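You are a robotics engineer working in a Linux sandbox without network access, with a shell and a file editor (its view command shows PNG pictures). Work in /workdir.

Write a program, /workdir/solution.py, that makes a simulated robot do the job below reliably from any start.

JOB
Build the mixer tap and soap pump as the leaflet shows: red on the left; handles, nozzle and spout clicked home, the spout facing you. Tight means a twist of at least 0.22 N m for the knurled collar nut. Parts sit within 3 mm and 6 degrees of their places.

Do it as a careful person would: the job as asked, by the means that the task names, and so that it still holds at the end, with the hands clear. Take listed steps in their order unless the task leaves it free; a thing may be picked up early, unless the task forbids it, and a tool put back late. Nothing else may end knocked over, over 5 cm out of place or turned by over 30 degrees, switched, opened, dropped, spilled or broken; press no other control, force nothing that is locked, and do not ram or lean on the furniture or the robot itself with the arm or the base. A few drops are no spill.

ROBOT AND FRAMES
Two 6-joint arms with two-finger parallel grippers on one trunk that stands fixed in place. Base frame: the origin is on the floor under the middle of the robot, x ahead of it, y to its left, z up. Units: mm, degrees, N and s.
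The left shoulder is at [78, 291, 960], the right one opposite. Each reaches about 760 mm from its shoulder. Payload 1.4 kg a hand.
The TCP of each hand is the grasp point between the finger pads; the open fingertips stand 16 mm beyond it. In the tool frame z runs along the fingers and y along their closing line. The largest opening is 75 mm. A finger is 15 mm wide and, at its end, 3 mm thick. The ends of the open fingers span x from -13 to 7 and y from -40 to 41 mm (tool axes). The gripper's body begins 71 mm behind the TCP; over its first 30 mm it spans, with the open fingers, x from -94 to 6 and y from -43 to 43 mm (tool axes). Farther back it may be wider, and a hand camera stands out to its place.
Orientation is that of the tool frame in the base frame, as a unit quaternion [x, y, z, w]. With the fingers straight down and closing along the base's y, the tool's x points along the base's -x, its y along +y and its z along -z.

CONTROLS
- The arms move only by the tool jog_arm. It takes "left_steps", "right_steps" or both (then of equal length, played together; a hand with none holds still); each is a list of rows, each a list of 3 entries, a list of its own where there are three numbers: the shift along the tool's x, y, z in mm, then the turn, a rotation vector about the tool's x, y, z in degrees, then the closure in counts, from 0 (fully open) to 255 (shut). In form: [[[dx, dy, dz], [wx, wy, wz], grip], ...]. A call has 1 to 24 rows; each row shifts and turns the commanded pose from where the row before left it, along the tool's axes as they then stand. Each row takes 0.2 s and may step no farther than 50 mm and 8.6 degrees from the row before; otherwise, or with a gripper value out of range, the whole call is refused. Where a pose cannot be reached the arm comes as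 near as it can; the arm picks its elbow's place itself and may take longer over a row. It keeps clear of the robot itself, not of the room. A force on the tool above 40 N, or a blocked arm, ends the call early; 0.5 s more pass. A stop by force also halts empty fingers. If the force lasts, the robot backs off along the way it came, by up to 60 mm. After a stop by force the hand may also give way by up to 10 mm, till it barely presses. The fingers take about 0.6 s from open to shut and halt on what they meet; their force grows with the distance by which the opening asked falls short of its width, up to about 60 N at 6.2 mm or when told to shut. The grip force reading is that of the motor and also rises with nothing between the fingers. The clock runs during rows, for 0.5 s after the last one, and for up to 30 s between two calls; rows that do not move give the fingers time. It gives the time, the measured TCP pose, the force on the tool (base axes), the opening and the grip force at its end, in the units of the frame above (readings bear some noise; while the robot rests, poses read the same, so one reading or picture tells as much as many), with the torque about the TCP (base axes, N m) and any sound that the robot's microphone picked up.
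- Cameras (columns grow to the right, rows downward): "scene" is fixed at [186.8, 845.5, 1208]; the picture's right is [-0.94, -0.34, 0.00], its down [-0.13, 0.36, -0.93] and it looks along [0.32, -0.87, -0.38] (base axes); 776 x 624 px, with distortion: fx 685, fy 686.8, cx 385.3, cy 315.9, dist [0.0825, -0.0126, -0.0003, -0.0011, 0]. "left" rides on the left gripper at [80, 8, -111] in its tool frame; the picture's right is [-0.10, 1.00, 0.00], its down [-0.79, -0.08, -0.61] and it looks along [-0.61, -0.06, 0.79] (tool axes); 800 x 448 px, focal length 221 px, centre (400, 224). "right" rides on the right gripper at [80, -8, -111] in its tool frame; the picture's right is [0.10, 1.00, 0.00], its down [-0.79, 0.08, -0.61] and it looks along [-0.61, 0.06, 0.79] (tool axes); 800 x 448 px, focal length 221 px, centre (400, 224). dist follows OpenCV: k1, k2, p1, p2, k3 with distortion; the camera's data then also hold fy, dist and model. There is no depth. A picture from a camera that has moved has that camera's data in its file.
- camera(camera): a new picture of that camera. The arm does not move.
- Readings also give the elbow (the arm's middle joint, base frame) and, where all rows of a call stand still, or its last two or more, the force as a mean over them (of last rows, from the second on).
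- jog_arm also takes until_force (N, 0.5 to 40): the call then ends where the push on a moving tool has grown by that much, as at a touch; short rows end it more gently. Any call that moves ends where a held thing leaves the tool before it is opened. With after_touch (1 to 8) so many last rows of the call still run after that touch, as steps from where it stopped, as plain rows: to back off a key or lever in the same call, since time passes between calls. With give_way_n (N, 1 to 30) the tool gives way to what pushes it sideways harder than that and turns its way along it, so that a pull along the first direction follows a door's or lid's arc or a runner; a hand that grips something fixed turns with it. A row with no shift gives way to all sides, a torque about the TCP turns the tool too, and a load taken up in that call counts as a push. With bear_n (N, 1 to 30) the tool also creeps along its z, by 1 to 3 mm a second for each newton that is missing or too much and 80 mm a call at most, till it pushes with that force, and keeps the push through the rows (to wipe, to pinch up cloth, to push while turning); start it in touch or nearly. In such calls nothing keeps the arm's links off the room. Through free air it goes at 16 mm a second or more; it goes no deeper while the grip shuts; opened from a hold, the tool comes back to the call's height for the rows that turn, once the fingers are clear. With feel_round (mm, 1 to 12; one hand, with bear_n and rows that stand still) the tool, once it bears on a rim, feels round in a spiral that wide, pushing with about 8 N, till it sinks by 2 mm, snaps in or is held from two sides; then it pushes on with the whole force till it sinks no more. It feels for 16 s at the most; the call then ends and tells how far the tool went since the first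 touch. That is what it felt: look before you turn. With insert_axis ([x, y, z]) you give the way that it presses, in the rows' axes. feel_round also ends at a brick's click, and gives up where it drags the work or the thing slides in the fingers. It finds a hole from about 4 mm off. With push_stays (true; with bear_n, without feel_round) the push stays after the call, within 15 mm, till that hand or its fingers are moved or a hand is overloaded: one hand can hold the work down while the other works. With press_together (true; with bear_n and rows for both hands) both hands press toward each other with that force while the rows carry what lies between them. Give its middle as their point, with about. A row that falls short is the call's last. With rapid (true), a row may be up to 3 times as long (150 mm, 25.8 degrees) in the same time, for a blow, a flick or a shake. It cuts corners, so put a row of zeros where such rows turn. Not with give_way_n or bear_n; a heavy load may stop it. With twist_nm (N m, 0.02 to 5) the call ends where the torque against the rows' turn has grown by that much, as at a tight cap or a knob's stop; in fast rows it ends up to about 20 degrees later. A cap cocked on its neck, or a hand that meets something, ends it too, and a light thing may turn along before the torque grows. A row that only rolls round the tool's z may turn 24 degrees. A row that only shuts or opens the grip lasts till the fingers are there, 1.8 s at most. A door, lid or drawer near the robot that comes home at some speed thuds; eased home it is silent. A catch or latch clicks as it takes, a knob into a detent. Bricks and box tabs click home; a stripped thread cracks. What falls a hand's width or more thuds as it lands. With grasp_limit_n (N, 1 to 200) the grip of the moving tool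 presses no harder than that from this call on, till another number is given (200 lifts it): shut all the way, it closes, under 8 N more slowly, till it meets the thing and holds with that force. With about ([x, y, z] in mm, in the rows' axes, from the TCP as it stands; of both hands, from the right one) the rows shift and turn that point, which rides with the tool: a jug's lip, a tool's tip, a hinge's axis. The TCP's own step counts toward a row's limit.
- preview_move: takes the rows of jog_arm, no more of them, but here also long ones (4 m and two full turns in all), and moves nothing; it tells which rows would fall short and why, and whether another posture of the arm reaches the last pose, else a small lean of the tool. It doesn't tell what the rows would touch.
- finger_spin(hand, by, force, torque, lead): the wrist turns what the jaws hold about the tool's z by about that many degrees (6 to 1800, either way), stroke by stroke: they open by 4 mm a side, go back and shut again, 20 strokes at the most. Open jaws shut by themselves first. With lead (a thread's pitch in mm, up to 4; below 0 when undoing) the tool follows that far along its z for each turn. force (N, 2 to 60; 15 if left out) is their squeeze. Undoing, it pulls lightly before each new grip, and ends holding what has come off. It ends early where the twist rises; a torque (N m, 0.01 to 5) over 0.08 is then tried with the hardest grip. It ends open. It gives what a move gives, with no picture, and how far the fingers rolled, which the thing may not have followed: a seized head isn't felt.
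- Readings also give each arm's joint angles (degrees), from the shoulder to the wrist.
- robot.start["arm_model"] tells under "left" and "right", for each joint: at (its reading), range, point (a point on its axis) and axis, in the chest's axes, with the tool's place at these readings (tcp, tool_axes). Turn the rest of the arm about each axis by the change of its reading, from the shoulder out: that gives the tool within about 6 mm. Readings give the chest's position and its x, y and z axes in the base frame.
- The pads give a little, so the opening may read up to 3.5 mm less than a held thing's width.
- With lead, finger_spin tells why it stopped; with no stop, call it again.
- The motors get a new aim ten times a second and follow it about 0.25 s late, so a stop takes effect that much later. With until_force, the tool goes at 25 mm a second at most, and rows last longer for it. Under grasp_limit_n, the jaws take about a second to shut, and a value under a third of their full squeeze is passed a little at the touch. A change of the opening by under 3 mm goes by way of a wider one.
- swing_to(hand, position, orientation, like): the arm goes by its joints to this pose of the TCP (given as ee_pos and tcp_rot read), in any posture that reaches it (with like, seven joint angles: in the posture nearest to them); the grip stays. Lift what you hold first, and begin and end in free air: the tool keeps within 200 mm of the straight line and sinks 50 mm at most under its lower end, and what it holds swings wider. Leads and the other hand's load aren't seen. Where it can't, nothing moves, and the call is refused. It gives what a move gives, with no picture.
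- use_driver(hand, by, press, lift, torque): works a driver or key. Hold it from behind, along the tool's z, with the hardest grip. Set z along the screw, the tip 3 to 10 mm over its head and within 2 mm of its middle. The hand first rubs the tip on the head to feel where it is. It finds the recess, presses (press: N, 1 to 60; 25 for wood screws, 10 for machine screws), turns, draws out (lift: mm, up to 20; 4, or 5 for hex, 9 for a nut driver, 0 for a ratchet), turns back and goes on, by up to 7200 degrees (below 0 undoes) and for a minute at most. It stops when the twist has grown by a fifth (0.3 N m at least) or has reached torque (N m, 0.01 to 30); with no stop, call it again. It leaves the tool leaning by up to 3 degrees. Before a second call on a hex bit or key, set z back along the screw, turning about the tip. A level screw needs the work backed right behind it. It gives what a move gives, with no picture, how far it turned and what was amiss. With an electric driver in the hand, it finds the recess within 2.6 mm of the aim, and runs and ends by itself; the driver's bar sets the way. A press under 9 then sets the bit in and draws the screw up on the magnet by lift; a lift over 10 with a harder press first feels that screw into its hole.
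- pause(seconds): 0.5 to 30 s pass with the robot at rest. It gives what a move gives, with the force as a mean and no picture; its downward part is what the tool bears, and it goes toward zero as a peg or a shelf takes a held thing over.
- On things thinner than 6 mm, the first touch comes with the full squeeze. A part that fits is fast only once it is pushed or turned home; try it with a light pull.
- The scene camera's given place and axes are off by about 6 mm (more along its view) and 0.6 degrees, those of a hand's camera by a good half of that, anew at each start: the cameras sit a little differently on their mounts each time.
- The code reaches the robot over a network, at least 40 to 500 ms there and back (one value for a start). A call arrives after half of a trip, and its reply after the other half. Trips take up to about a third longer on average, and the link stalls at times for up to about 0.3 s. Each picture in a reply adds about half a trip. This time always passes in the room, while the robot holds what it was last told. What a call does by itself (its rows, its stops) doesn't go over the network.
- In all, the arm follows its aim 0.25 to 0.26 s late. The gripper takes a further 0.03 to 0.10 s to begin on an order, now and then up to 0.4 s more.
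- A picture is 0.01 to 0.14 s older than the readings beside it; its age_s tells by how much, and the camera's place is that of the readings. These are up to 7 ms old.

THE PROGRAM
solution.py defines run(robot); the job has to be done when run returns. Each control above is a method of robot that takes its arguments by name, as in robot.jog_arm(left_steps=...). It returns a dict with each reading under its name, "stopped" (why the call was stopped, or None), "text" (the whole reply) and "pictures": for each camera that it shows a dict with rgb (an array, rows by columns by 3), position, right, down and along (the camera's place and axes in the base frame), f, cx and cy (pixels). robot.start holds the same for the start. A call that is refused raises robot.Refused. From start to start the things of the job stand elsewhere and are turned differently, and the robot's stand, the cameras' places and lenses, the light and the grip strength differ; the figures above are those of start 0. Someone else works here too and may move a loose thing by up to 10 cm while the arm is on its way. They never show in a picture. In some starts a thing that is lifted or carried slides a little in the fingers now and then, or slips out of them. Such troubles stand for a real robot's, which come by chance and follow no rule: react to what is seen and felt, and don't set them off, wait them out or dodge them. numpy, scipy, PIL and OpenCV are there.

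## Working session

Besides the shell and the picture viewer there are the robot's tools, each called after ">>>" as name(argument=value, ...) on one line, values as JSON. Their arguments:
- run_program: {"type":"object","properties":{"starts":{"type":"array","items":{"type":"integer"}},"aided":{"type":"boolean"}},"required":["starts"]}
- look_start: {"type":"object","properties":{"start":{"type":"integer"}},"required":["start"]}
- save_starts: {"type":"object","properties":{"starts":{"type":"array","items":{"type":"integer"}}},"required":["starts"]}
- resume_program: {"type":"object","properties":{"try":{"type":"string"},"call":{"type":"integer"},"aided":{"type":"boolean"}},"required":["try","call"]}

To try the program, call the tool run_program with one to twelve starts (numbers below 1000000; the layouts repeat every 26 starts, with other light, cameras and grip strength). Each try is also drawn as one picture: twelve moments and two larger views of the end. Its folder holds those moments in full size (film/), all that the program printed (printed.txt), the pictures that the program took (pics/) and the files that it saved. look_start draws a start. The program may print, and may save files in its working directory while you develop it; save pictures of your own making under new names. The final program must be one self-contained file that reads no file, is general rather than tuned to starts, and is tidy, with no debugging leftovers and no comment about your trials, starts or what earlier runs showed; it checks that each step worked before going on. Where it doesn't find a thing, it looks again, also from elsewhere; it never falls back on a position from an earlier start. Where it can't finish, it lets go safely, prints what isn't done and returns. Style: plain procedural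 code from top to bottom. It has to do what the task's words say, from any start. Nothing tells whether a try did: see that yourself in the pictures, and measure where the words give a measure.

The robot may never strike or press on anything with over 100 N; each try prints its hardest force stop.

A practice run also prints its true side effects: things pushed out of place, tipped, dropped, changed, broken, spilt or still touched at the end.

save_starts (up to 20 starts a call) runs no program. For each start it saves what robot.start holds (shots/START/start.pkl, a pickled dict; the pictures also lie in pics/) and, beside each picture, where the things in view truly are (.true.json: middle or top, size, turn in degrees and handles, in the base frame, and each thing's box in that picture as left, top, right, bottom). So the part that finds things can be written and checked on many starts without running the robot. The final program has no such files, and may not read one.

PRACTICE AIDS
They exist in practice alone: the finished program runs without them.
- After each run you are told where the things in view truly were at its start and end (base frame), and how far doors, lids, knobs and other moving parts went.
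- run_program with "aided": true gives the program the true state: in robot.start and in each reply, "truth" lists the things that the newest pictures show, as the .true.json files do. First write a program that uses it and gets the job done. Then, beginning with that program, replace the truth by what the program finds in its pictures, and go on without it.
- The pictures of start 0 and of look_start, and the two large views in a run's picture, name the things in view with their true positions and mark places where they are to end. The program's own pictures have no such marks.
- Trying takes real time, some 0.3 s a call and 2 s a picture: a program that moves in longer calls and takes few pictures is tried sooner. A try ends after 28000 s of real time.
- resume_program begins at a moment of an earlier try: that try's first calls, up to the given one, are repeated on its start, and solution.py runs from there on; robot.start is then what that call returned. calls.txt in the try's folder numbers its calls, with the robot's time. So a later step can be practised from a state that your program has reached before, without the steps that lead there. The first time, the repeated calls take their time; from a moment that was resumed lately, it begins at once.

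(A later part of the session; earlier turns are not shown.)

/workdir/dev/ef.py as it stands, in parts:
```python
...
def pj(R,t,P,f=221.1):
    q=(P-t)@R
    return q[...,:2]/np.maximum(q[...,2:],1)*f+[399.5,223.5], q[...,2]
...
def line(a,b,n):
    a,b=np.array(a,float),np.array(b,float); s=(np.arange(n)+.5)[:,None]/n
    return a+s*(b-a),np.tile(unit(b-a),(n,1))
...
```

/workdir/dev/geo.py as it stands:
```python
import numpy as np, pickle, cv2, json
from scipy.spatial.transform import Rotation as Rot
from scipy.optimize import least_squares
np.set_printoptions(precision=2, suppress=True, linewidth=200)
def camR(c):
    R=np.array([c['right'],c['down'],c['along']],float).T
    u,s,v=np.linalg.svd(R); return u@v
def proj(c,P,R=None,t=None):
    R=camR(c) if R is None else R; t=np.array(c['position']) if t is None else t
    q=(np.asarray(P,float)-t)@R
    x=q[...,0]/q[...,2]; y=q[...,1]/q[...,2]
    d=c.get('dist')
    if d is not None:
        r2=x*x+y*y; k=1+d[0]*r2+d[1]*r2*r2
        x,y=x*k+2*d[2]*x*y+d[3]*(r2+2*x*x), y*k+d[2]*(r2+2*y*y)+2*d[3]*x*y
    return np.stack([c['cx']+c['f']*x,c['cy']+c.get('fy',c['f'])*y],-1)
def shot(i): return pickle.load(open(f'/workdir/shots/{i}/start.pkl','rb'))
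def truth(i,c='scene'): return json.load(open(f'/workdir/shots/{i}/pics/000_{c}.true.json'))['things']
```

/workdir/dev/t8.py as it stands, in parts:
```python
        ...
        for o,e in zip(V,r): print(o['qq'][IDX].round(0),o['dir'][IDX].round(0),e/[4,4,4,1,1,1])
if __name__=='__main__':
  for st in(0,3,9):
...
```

```bash
cd /workdir; cat solution.py | sed -n 70,200p; ls runs/006_start1 runs/006_start1/pics | head -80; cat dev/mont.py; ls /tmp/*.pkl
```

```text
def run(robot):
    init(robot)
    note('start', robot.start)
    go('right', [260, -330, 1000], DOWN)
    go('left', [260, 330, 1000], DOWN)
    for h in SG:
        go(h, [470, 100 * SG[h], 990], ori(-15 * SG[h], 40), still=2)
        for g in (0, 64, 128, 192, 255, 128, 0):
            go(h, S[h]['p'], g=g, still=4); pic(h, 'fing')
        go(h, [330, 280 * SG[h], 1000], ori(0, 10))
    # look at the right hand from the left
    go('right', [350, -60, 980], ori(0, 0), still=2)
    go('left', [350, 110, 930], ori(-90, 45), still=2); pic('left', 'side'); pic('scene')
    go('right', [350, -60, 980], ori(0, 0), g=255, still=4);  pic('left', 'side')
    go('right', [350, -60, 980], ori(80, 0), g=0, still=4);  pic('left', 'side'); pic('scene')
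    go('right', [350, -60, 980], ori(-60, 0), g=0, still=4);  pic('left', 'side'); pic('scene')
    go('right', [260, -330, 1000], DOWN)
    # small steps
    p = np.array([540, 90, 920.]); R = ori(-24, 35)
    go('left', p + [-40, 0, 60], R); go('left', p, R, still=2)
    for d in [[0, 0, 0]] * 2 + [[0, 0, -1]] * 8 + [[0, 0, 1]] * 6 + [[.5, 0, 0]] * 6 + [[-.5, 0, 0]] * 8 + [[0, .5, 0]] * 6 + [[0, -.5, 0]] * 8 + [[0, 0, -4]] * 5:
        p = p + d; go('left', p, R); pic('left', 'step')
    dump()
runs/006_start1:
calls.txt
film
film.png
log.pkl
pics
printed.txt
solution.py

runs/006_start1/pics:
000_left.json
000_left.png
000_right.json
000_right.png
000_scene.json
000_scene.png
006_left.json
006_left.png
008_left.json
008_left.png
011_left.json
011_left.png
013_left.json
013_left.png
016_left.json
016_left.png
018_left.json
018_left.png
021_left.json
021_left.png
026_right.json
026_right.png
028_right.json
028_right.png
031_right.json
031_right.png
034_right.json
034_right.png
036_right.json
036_right.png
039_right.json
039_right.png
041_right.json
041_right.png
047_left.json
047_left.png
048_scene.json
048_scene.png
050_left.json
050_left.png
053_left.json
053_left.png
054_scene.json
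054_scene.png
057_left.json
057_left.png
058_scene.json
058_scene.png
064_left.json
064_left.png
066_left.json
066_left.png
069_left.json
069_left.png
071_left.json
071_left.png
073_left.json
073_left.png
076_left.json
076_left.png
078_left.json
078_left.png
080_left.json
080_left.png
083_left.json
083_left.png
085_left.json
085_left.png
087_left.json
087_left.png
import sys, cv2, numpy as np, glob
# usage: mont.py out cols scale rot180 [crop x0,y0,x1,y1] files
out, cols, sc, rot, crop = sys.argv[1], int(sys.argv[2]), float(sys.argv[3]), int(sys.argv[4]), sys.argv[5]
ims=[]
for f in sys.argv[6:]:
    i=cv2.imread(f)
    if crop!='-':
        x0,y0,x1,y1=map(int,crop.split(',')); i=i[y0:y1,x0:x1]
    if rot: i=i[::-1,::-1]
    i=cv2.resize(i,None,fx=sc,fy=sc,interpolation=cv2.INTER_CUBIC)
    cv2.putText(i,f.split('/')[-1],(5,15),0,0.5,(0,255,255),1)
    ims.append(i)
h=max(i.shape[0] for i in ims); w=max(i.shape[1] for i in ims)
ims=[np.pad(i,((0,h-i.shape[0]),(0,w-i.shape[1]),(0,0))) for i in ims]
while len(ims)%cols: ims.append(np.zeros_like(ims[0]))
cv2.imwrite(out,np.vstack([np.hstack(ims[i:i+cols]) for i in range(0,len(ims),cols)]))
/tmp/fit1.pkl
/tmp/fit2.pkl
/tmp/fit3.pkl
```

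View /workdir/start0/pics/000_scene.png

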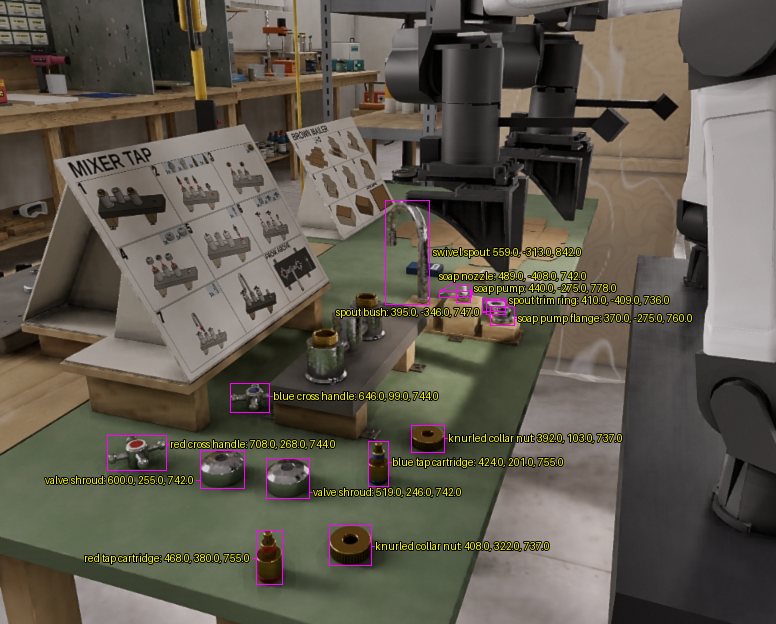

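View /workdir/pics/leaf.png

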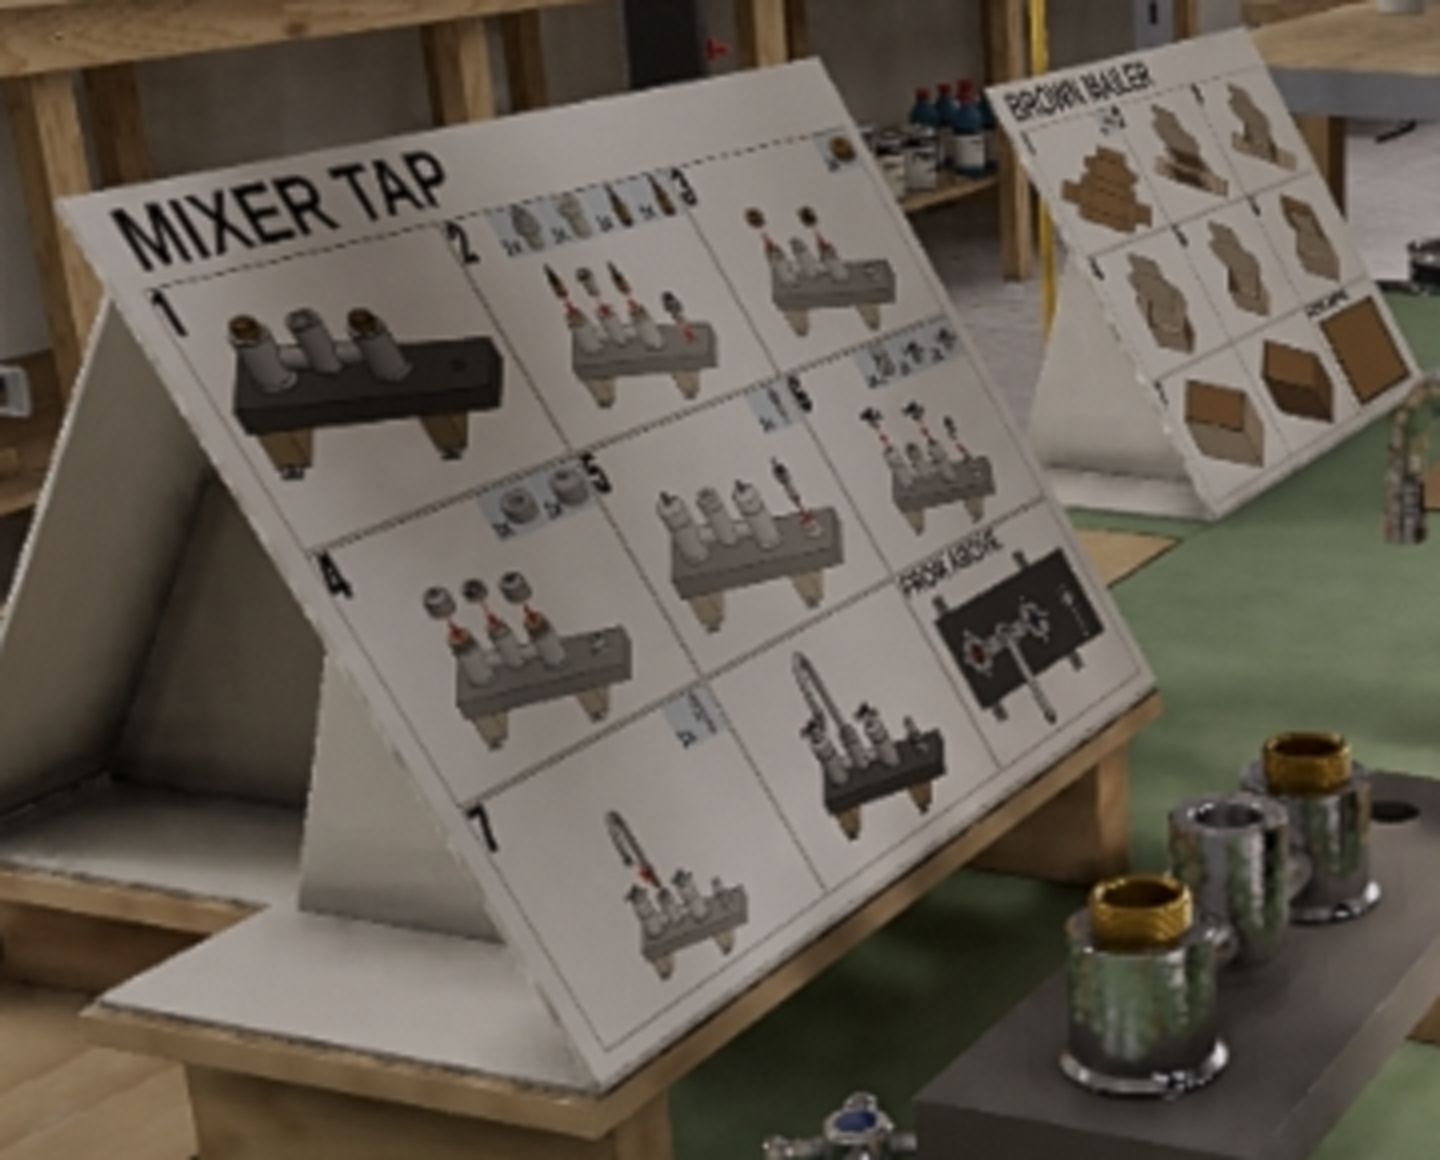

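```bash
cd /workdir; R=runs/006_start1/pics; python3 dev/mont.py pics/m1.png 3 1.5 1 180,150,620,448 $R/006_left.png $R/008_left.png $R/011_left.png $R/013_left.png $R/016_left.png $R/021_left.png;  python3 dev/mont.py pics/m2.png 2 1.2 1 - $R/047_left.png $R/050_left.png $R/053_left.png $R/057_left.png
```

```text
(no output)
```

View /workdir/pics/m1.png

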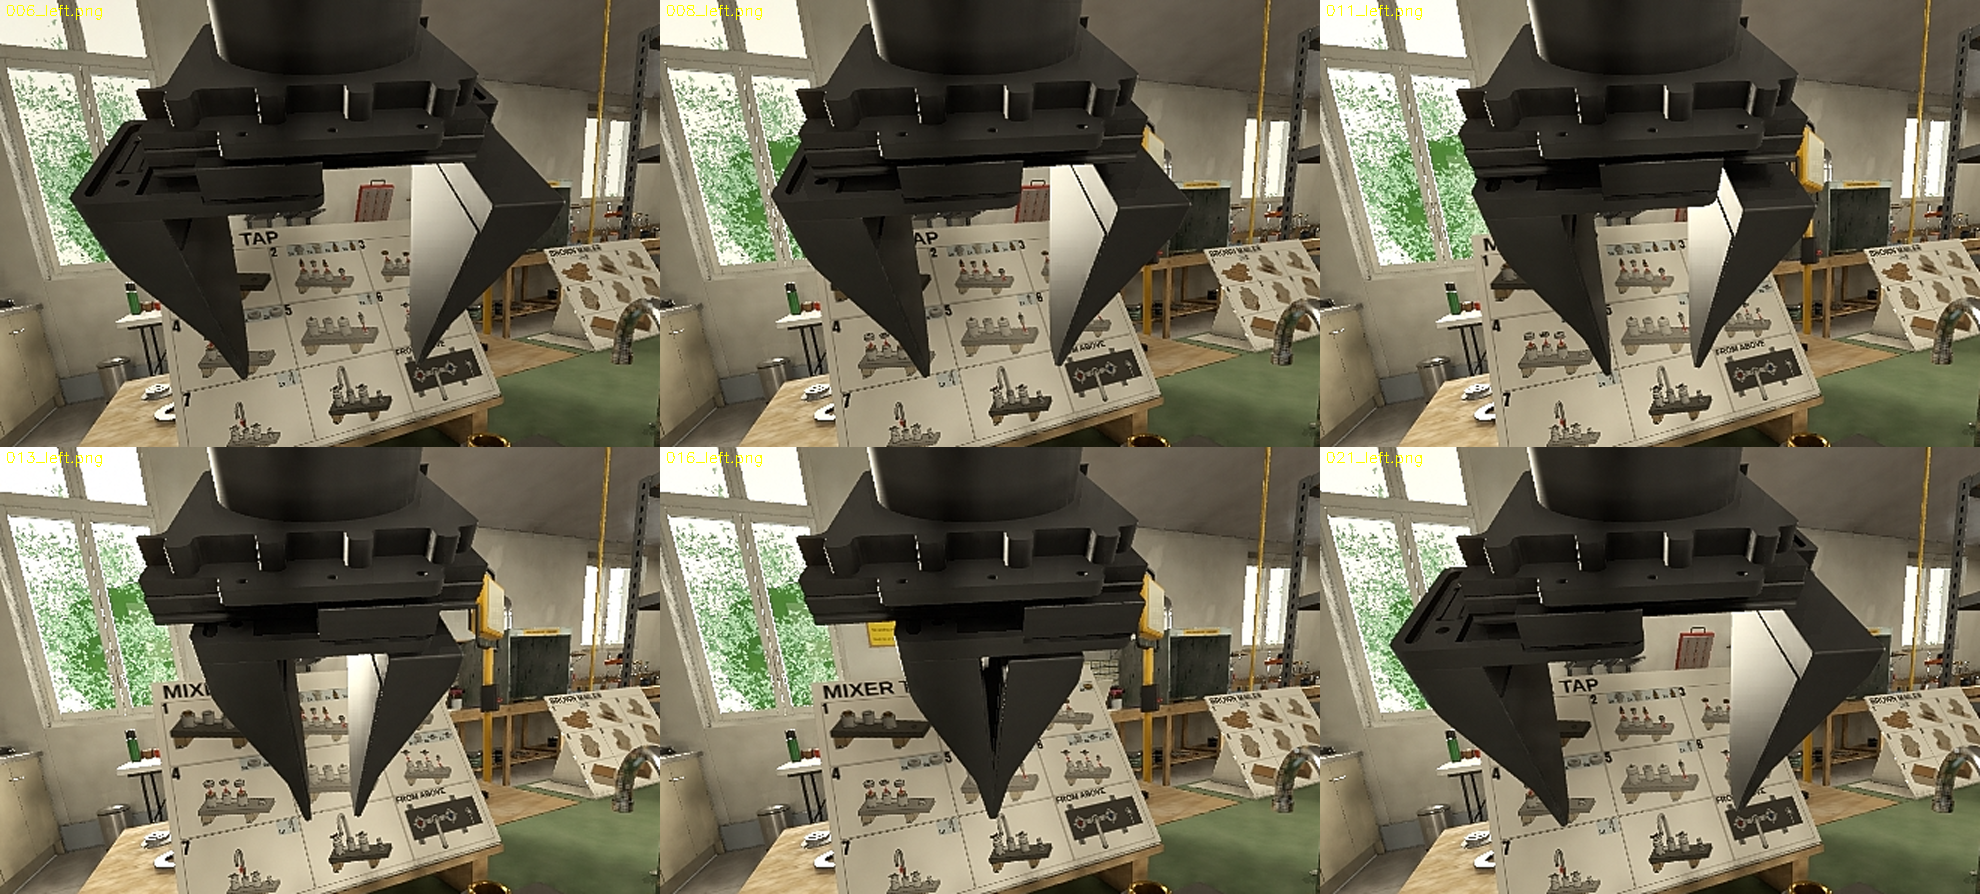

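View /workdir/pics/m2.png

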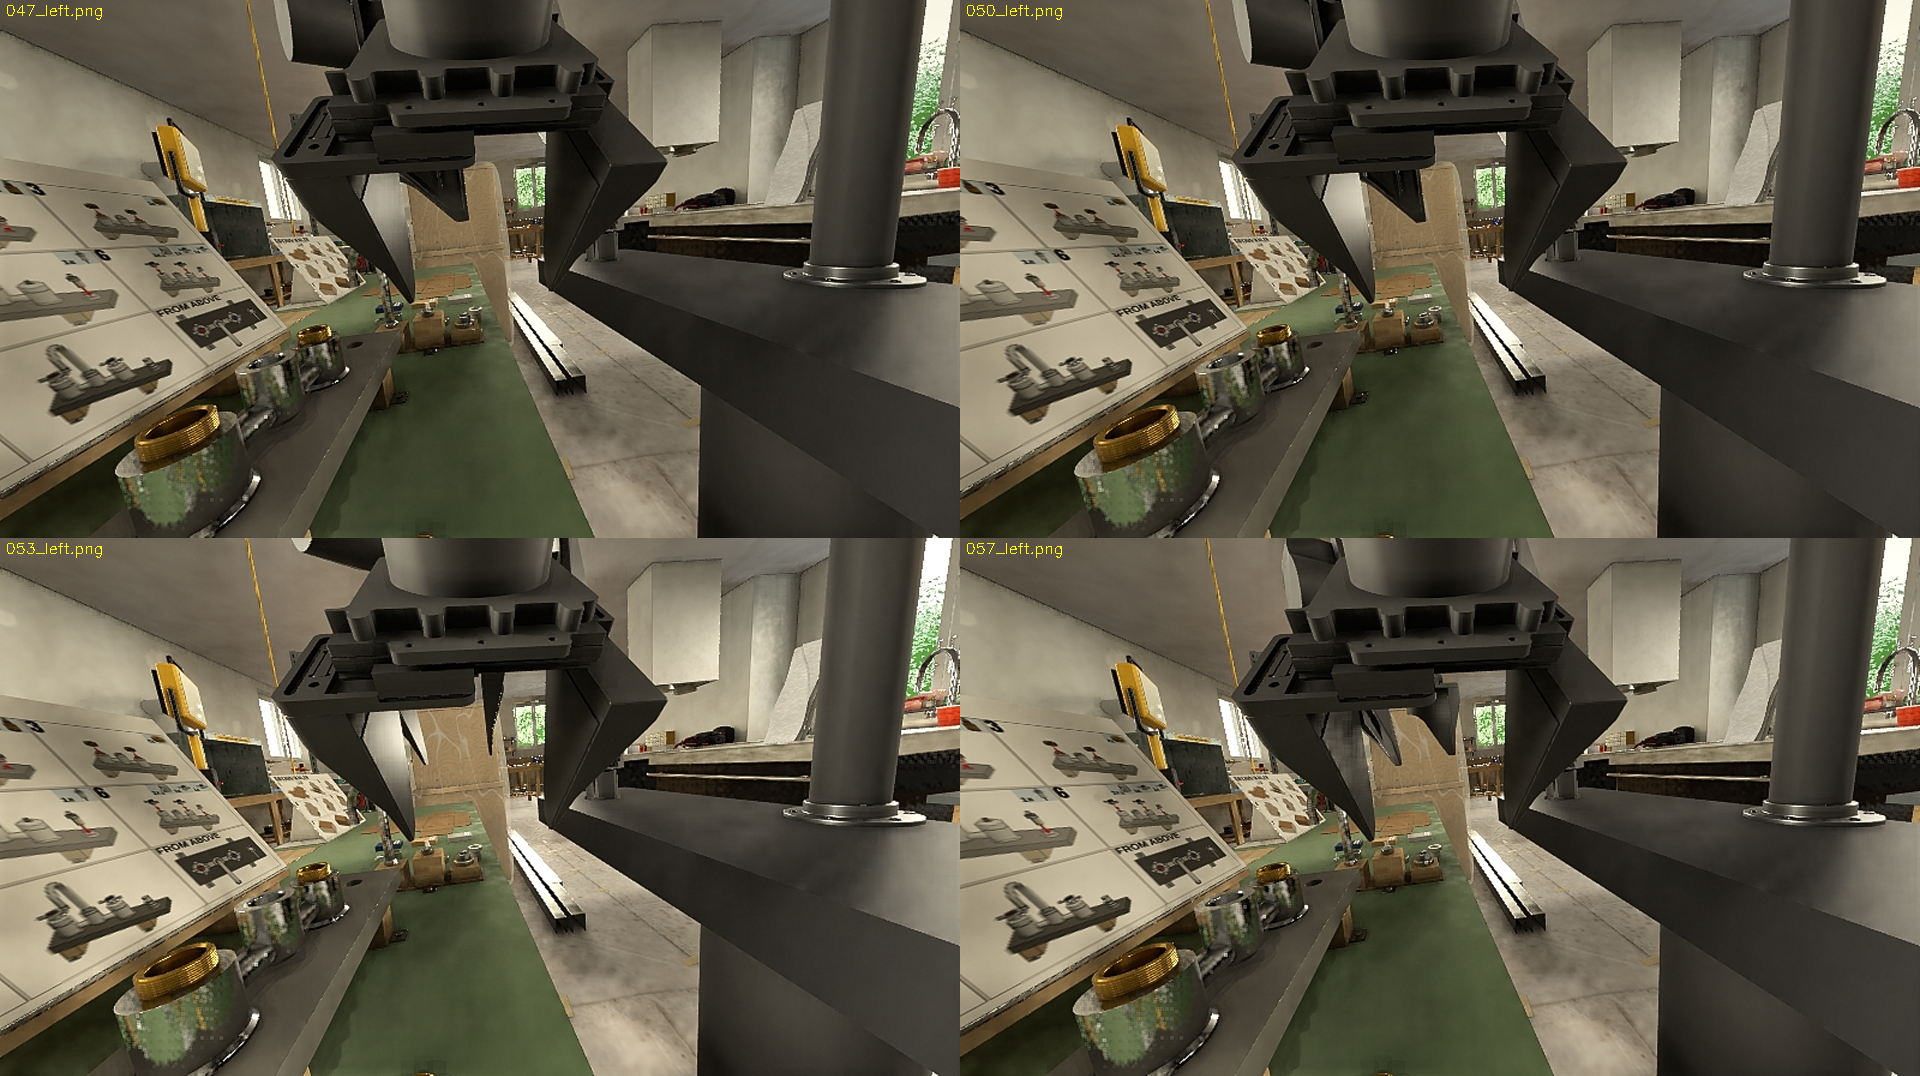

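```bash
cd /workdir; cat > dev/zoom.py <<'E'
import sys, cv2, numpy as np
# zoom.py file out x0,y0,x1,y1 scale gamma  (unrotated, with pixel grid ticks)
def zoom(i,crop,sc,gam=1.,step=10):
    x0,y0,x1,y1=crop
    i=(255*(i/255.)**gam).astype(np.uint8)[y0:y1,x0:x1]
    i=cv2.resize(i,None,fx=sc,fy=sc,interpolation=cv2.INTER_CUBIC)
    for x in range((x0//step+1)*step,x1,step):
        X=int((x-x0+.5)*sc); cv2.line(i,(X,0),(X,8),(0,255,255),1)
        if x%(2*step)==0: cv2.putText(i,str(x),(X-14,22),0,.45,(0,255,255),1)
    for y in range((y0//step+1)*step,y1,step):
        Y=int((y-y0+.5)*sc); cv2.line(i,(0,Y),(8,Y),(0,255,255),1)
        if y%(2*step)==0: cv2.putText(i,str(y),(10,Y+5),0,.45,(0,255,255),1)
    return i
if __name__=='__main__':
    cv2.imwrite(sys.argv[2],zoom(cv2.imread(sys.argv[1]),list(map(int,sys.argv[3].split(','))),int(sys.argv[4]),float(sys.argv[5])))
E
python3 dev/zoom.py runs/006_start1/pics/006_left.png pics/a.png 230,180,590,400 5 0.5; python3 dev/zoom.py runs/006_start1/pics/048_scene.png pics/b.png 300,0,700,400 3 0.5; python3 - <<'E'
import pickle
L=pickle.load(open('runs/006_start1/log.pkl','rb'))
for i,l in enumerate(L[:62]):
    print(i,l['tag'],l.get('left_gripper_width'),l.get('right_gripper_width'),list((l['pictures'] or {}).keys()),l.get('time_s'))
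E
```

```text
0 start 75.2 75.2 ['scene', 'right', 'left'] 0.0
1 go 75.2 75.2 [] 2.1
2 go 75.2 75.2 [] 4.1
3 go 75.2 75.2 [] 7.0
4 go 75.2 75.2 [] 8.9
5 fing None None ['left'] None
6 go 56.2 75.2 [] 11.7
7 fing None None ['left'] None
8 go 37.0 75.2 [] 14.3
9 fing None None ['left'] None
10 go 19.1 75.2 [] 17.1
11 fing None None ['left'] None
12 go 0.0 75.2 [] 19.7
13 fing None None ['left'] None
14 go 36.9 75.2 [] 22.5
15 fing None None ['left'] None
16 go 75.1 75.2 [] 25.3
17 fing None None ['left'] None
18 go 75.1 75.2 [] 28.0
19 go 75.1 75.2 [] 30.9
20 go 75.1 75.2 [] 32.8
21 fing None None ['right'] None
22 go 75.1 56.3 [] 35.5
23 fing None None ['right'] None
24 go 75.1 36.9 [] 38.3
25 fing None None ['right'] None
26 go 75.1 18.9 [] 41.0
27 fing None None ['right'] None
28 go 75.1 0.0 [] 43.7
29 fing None None ['right'] None
30 go 75.1 36.9 [] 46.5
31 fing None None ['right'] None
32 go 75.1 74.9 [] 49.2
33 fing None None ['right'] None
34 go 75.1 74.9 [] 51.9
35 go 75.1 74.9 [] 54.4
36 go 75.1 74.9 [] 58.1
37 side None None ['left'] None
38 pic None None ['scene'] None
39 go 75.1 0.0 [] 61.8
40 side None None ['left'] None
41 go 75.1 74.9 [] 66.3
42 side None None ['left'] None
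43 pic None None ['scene'] None
44 go 75.1 74.9 [] 72.6
45 side None None ['left'] None
46 pic None None ['scene'] None
47 go 75.1 74.9 [] 76.3
48 go 75.1 74.9 [] 79.0
49 go 75.1 74.9 [] 80.7
50 go 75.1 74.9 [] 81.8
51 step None None ['left'] None
52 go 75.1 74.9 [] 83.5
53 step None None ['left'] None
54 go 75.1 74.9 [] 85.2
55 step None None ['left'] None
56 go 75.1 74.9 [] 86.8
57 step None None ['left'] None
58 go 75.1 74.9 [] 88.9
59 step None None ['left'] None
60 go 75.1 74.9 [] 90.5
61 step None None ['left'] None
```

View /workdir/pics/a.png

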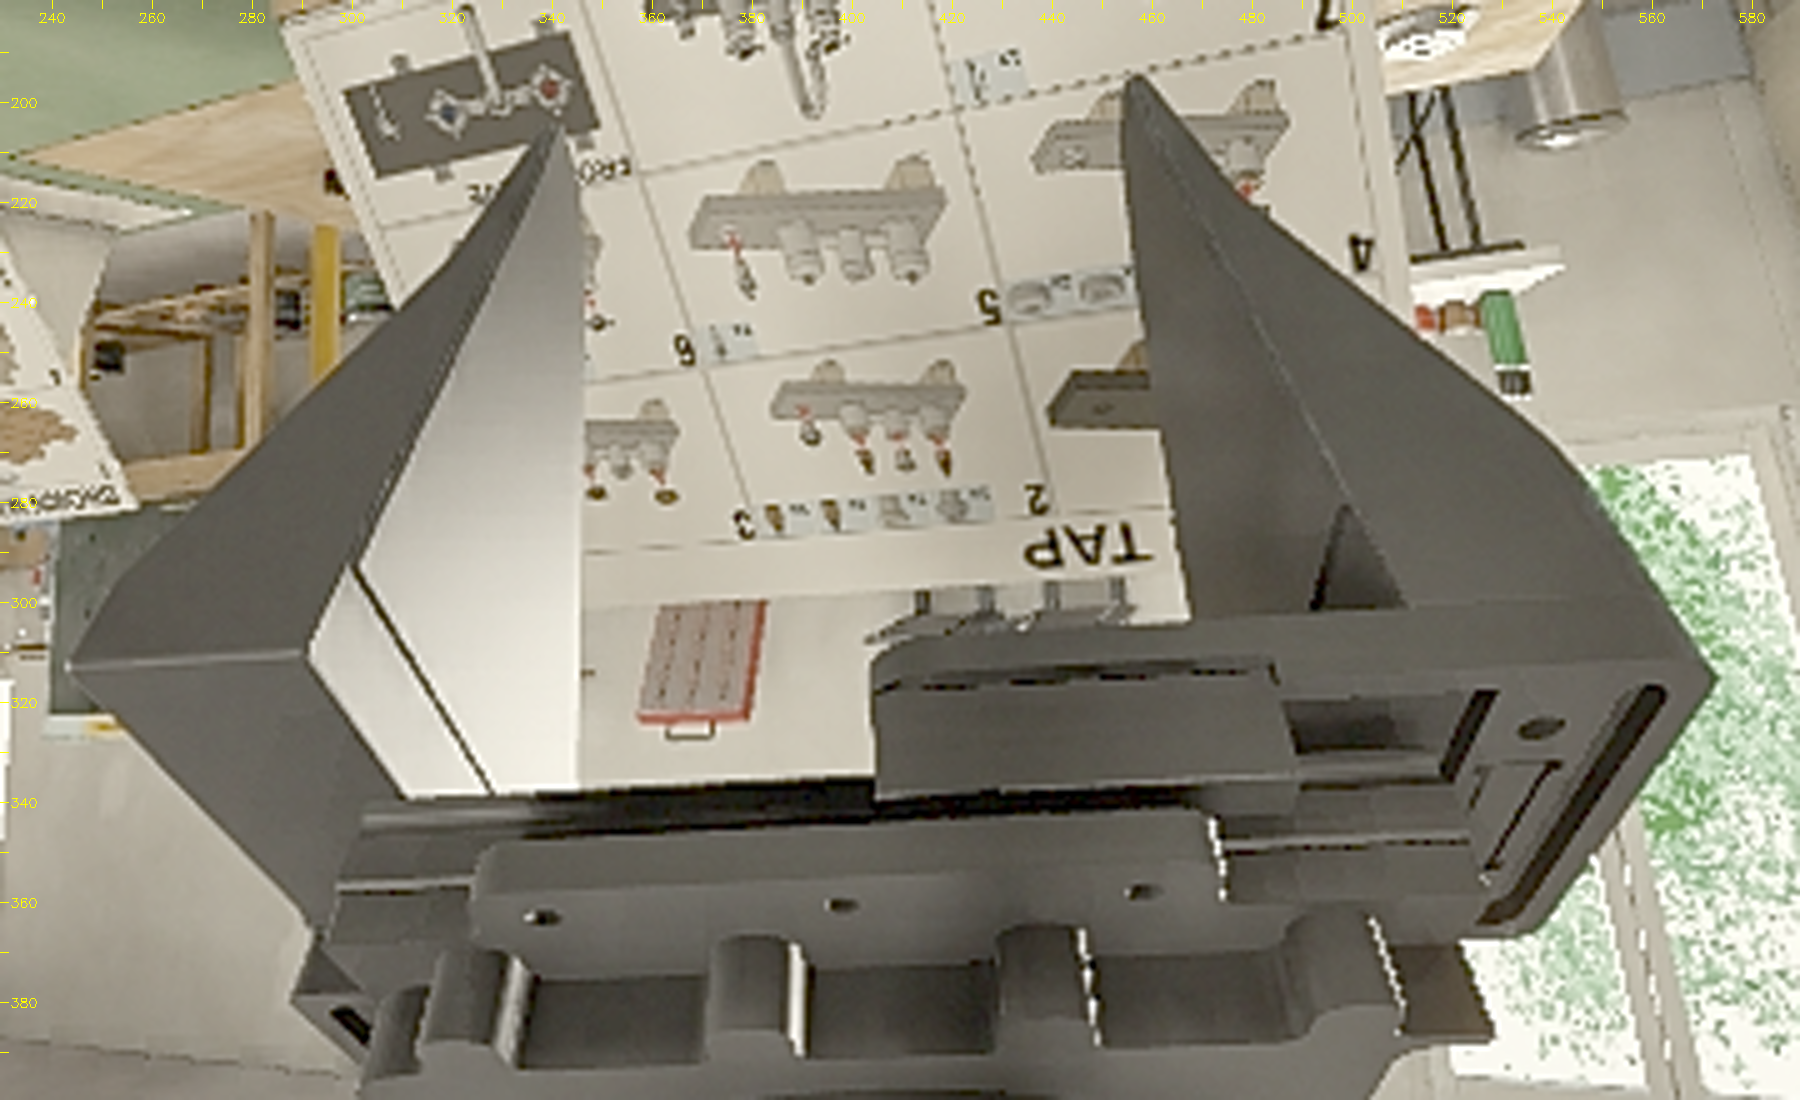

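View /workdir/pics/b.png

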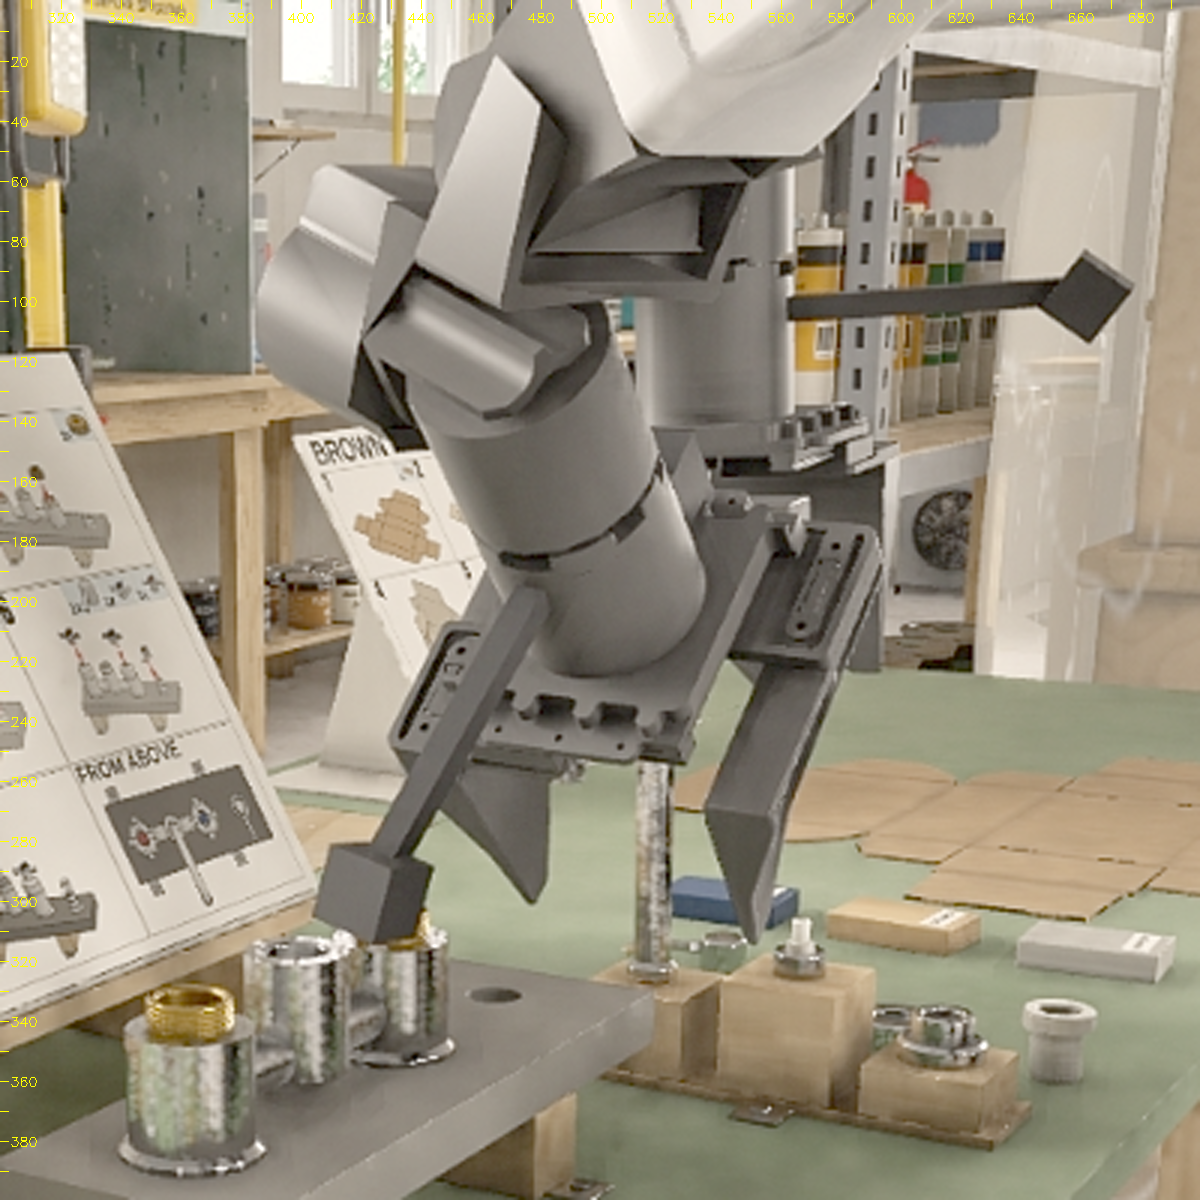

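```bash
cd /workdir; python3 dev/zoom.py runs/006_start1/pics/013_left.png pics/a.png 280,180,540,400 5 0.5; python3 dev/zoom.py runs/006_start1/pics/026_right.png pics/b.png 220,180,590,400 4 0.5
```

```text
(no output)
```

View /workdir/pics/a.png

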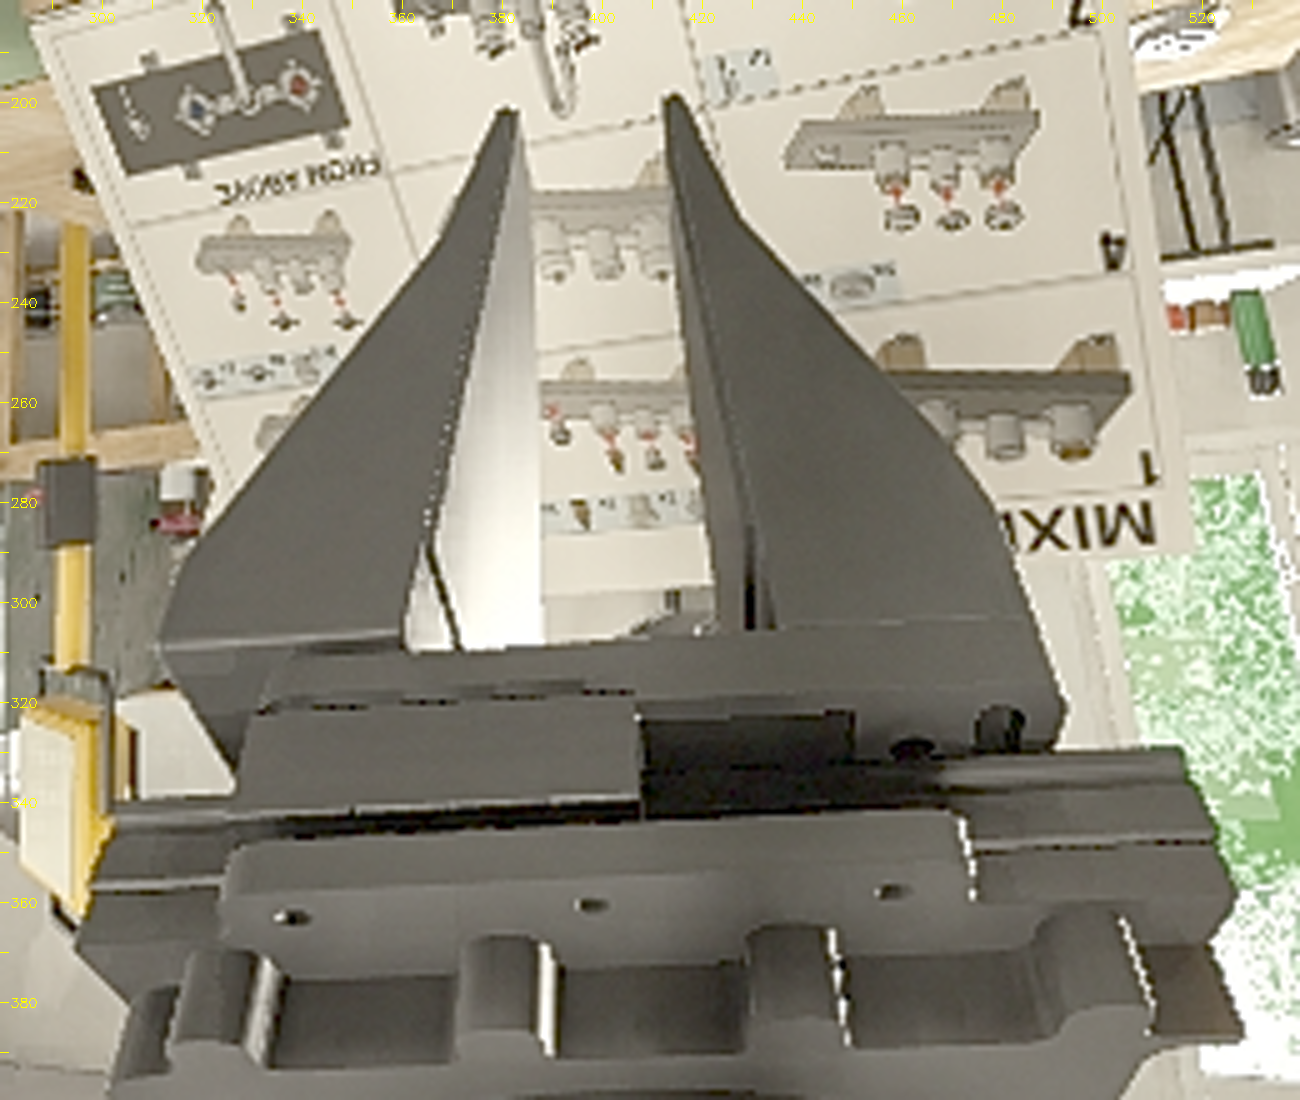

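View /workdir/pics/b.png

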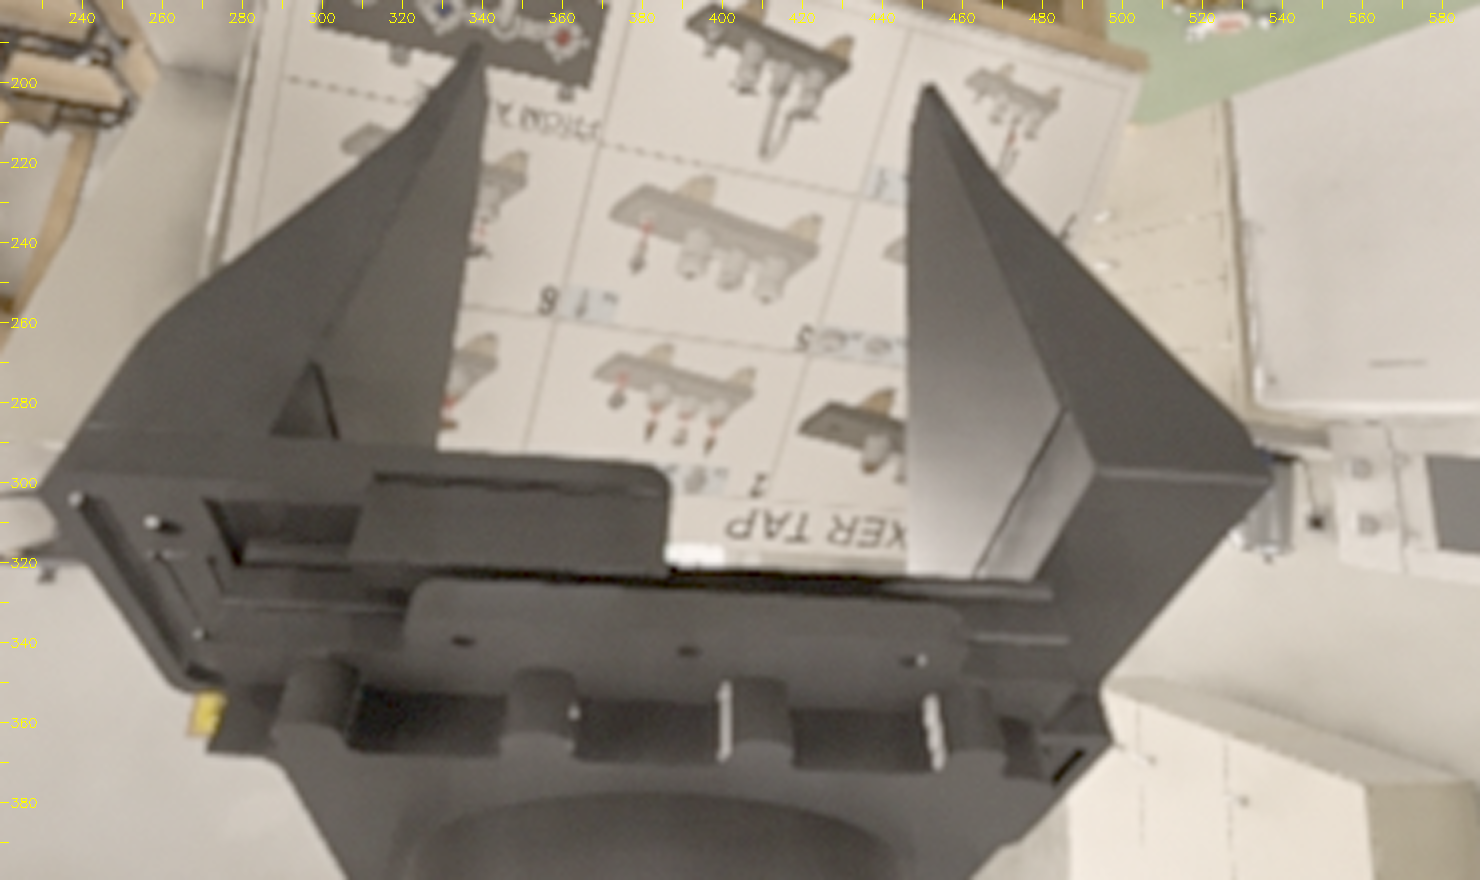

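```bash
cd /workdir/dev; cat > f1.py <<'E'
from ef import *
MT=np.array([80.28,7.8,-110.55]); MR=camR(dict(right=[-0.0973,0.9952,0],down=[-0.7871,-0.0771,-0.612],along=[-0.6091,-0.0594,0.7909]))
def ray(u): return MR@np.array([(u[0]-399.5)/221.1,(u[1]-223.5)/221.1,1])
def tri(s,u1,u2):
    # point in finger frame (y offset s*w/2)
    f=lambda P:np.r_[pj(MR,MT,P+[0,s*37.6,0])[0]-u1,pj(MR,MT,P+[0,s*9.55,0])[0]-u2]
    r=least_squares(f,np.zeros(3)); return r.x,r.fun
def onplane(s,u,ax,v,w=75.2):
    d=ray(u); v=v+(s*w/2 if ax==1 else 0); return MT+d*(v-MT[ax])/d[ax]-[0,s*w/2,0]
if __name__=='__main__':
  for n,s,a,b in [('tip',-1,(341.5,203.3),(381,201.3)),('knee',-1,(320,231),(367,228)),('k2',-1,(254,296),(317,293)),('bo',-1,(243.5,313),(311.5,308.5)),('bi',-1,(291,310),(360,306)),('ft',-1,(345.5,216),(385.5,215)),('notch',-1,(300.5,293),(365,290)),
    ('tip',1,(457,194),(414,198.3)),('knee',1,(477,218.5),(428,223.5)),('k2',1,(540,268),(478,279)),('corner',1,(573,315),(493,322)),('ft',1,(454,205),(412,210)),('bar',1,(404,312),(331,318)),('notch',1,(498.5,281),(429.5,286))]:
    print(n,s,*tri(s,np.array(a),np.array(b)))
  print(onplane(-1,(345,338),1,-2),onplane(1,(468,303),1,-2))
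E
python3 f1.py
```

```text
tip -1 [ 0.14 -3.48 21.2 ] [ 0.06  0.66 -0.05 -0.65]
knee -1 [  1.85  -9.32 -10.31] [ 0.02  0.31 -0.02 -0.3 ]
k2 -1 [  3.15 -25.51 -54.07] [ 0.02  0.39 -0.02 -0.39]
bo -1 [  4.32 -24.81 -62.35] [-0.02 -0.36  0.02  0.35]
bi -1 [  3.38  -5.75 -61.73] [-0.   -0.08  0.    0.08]
ft -1 [-6.59 -0.91 14.3 ] [ 0.09  1.1  -0.09 -1.09]
notch -1 [  3.    -4.83 -53.88] [ 0.03  0.44 -0.03 -0.43]
tip 1 [ 3.92  0.37 14.88] [ 0.03  0.34 -0.03 -0.34]
knee 1 [ 0.77  7.08 -8.82] [ 0.05  0.61 -0.05 -0.61]
k2 1 [ -4.71  26.45 -44.15] [ 0.22  3.53 -0.22 -3.59]
corner 1 [  0.02  24.64 -68.43] [ 0.07  1.48 -0.08 -1.52]
ft 1 [-3.52 -1.53 12.92] [ 0.06  0.79 -0.06 -0.8 ]
bar 1 [  3.23 -35.61 -65.56] [ 0.06  1.05 -0.06 -1.07]
notch 1 [  2.88   3.19 -53.73] [ 0.03  0.42 -0.03 -0.43]
[-56.23  -2.   -45.37] [-35.64  -2.   -38.81]
```

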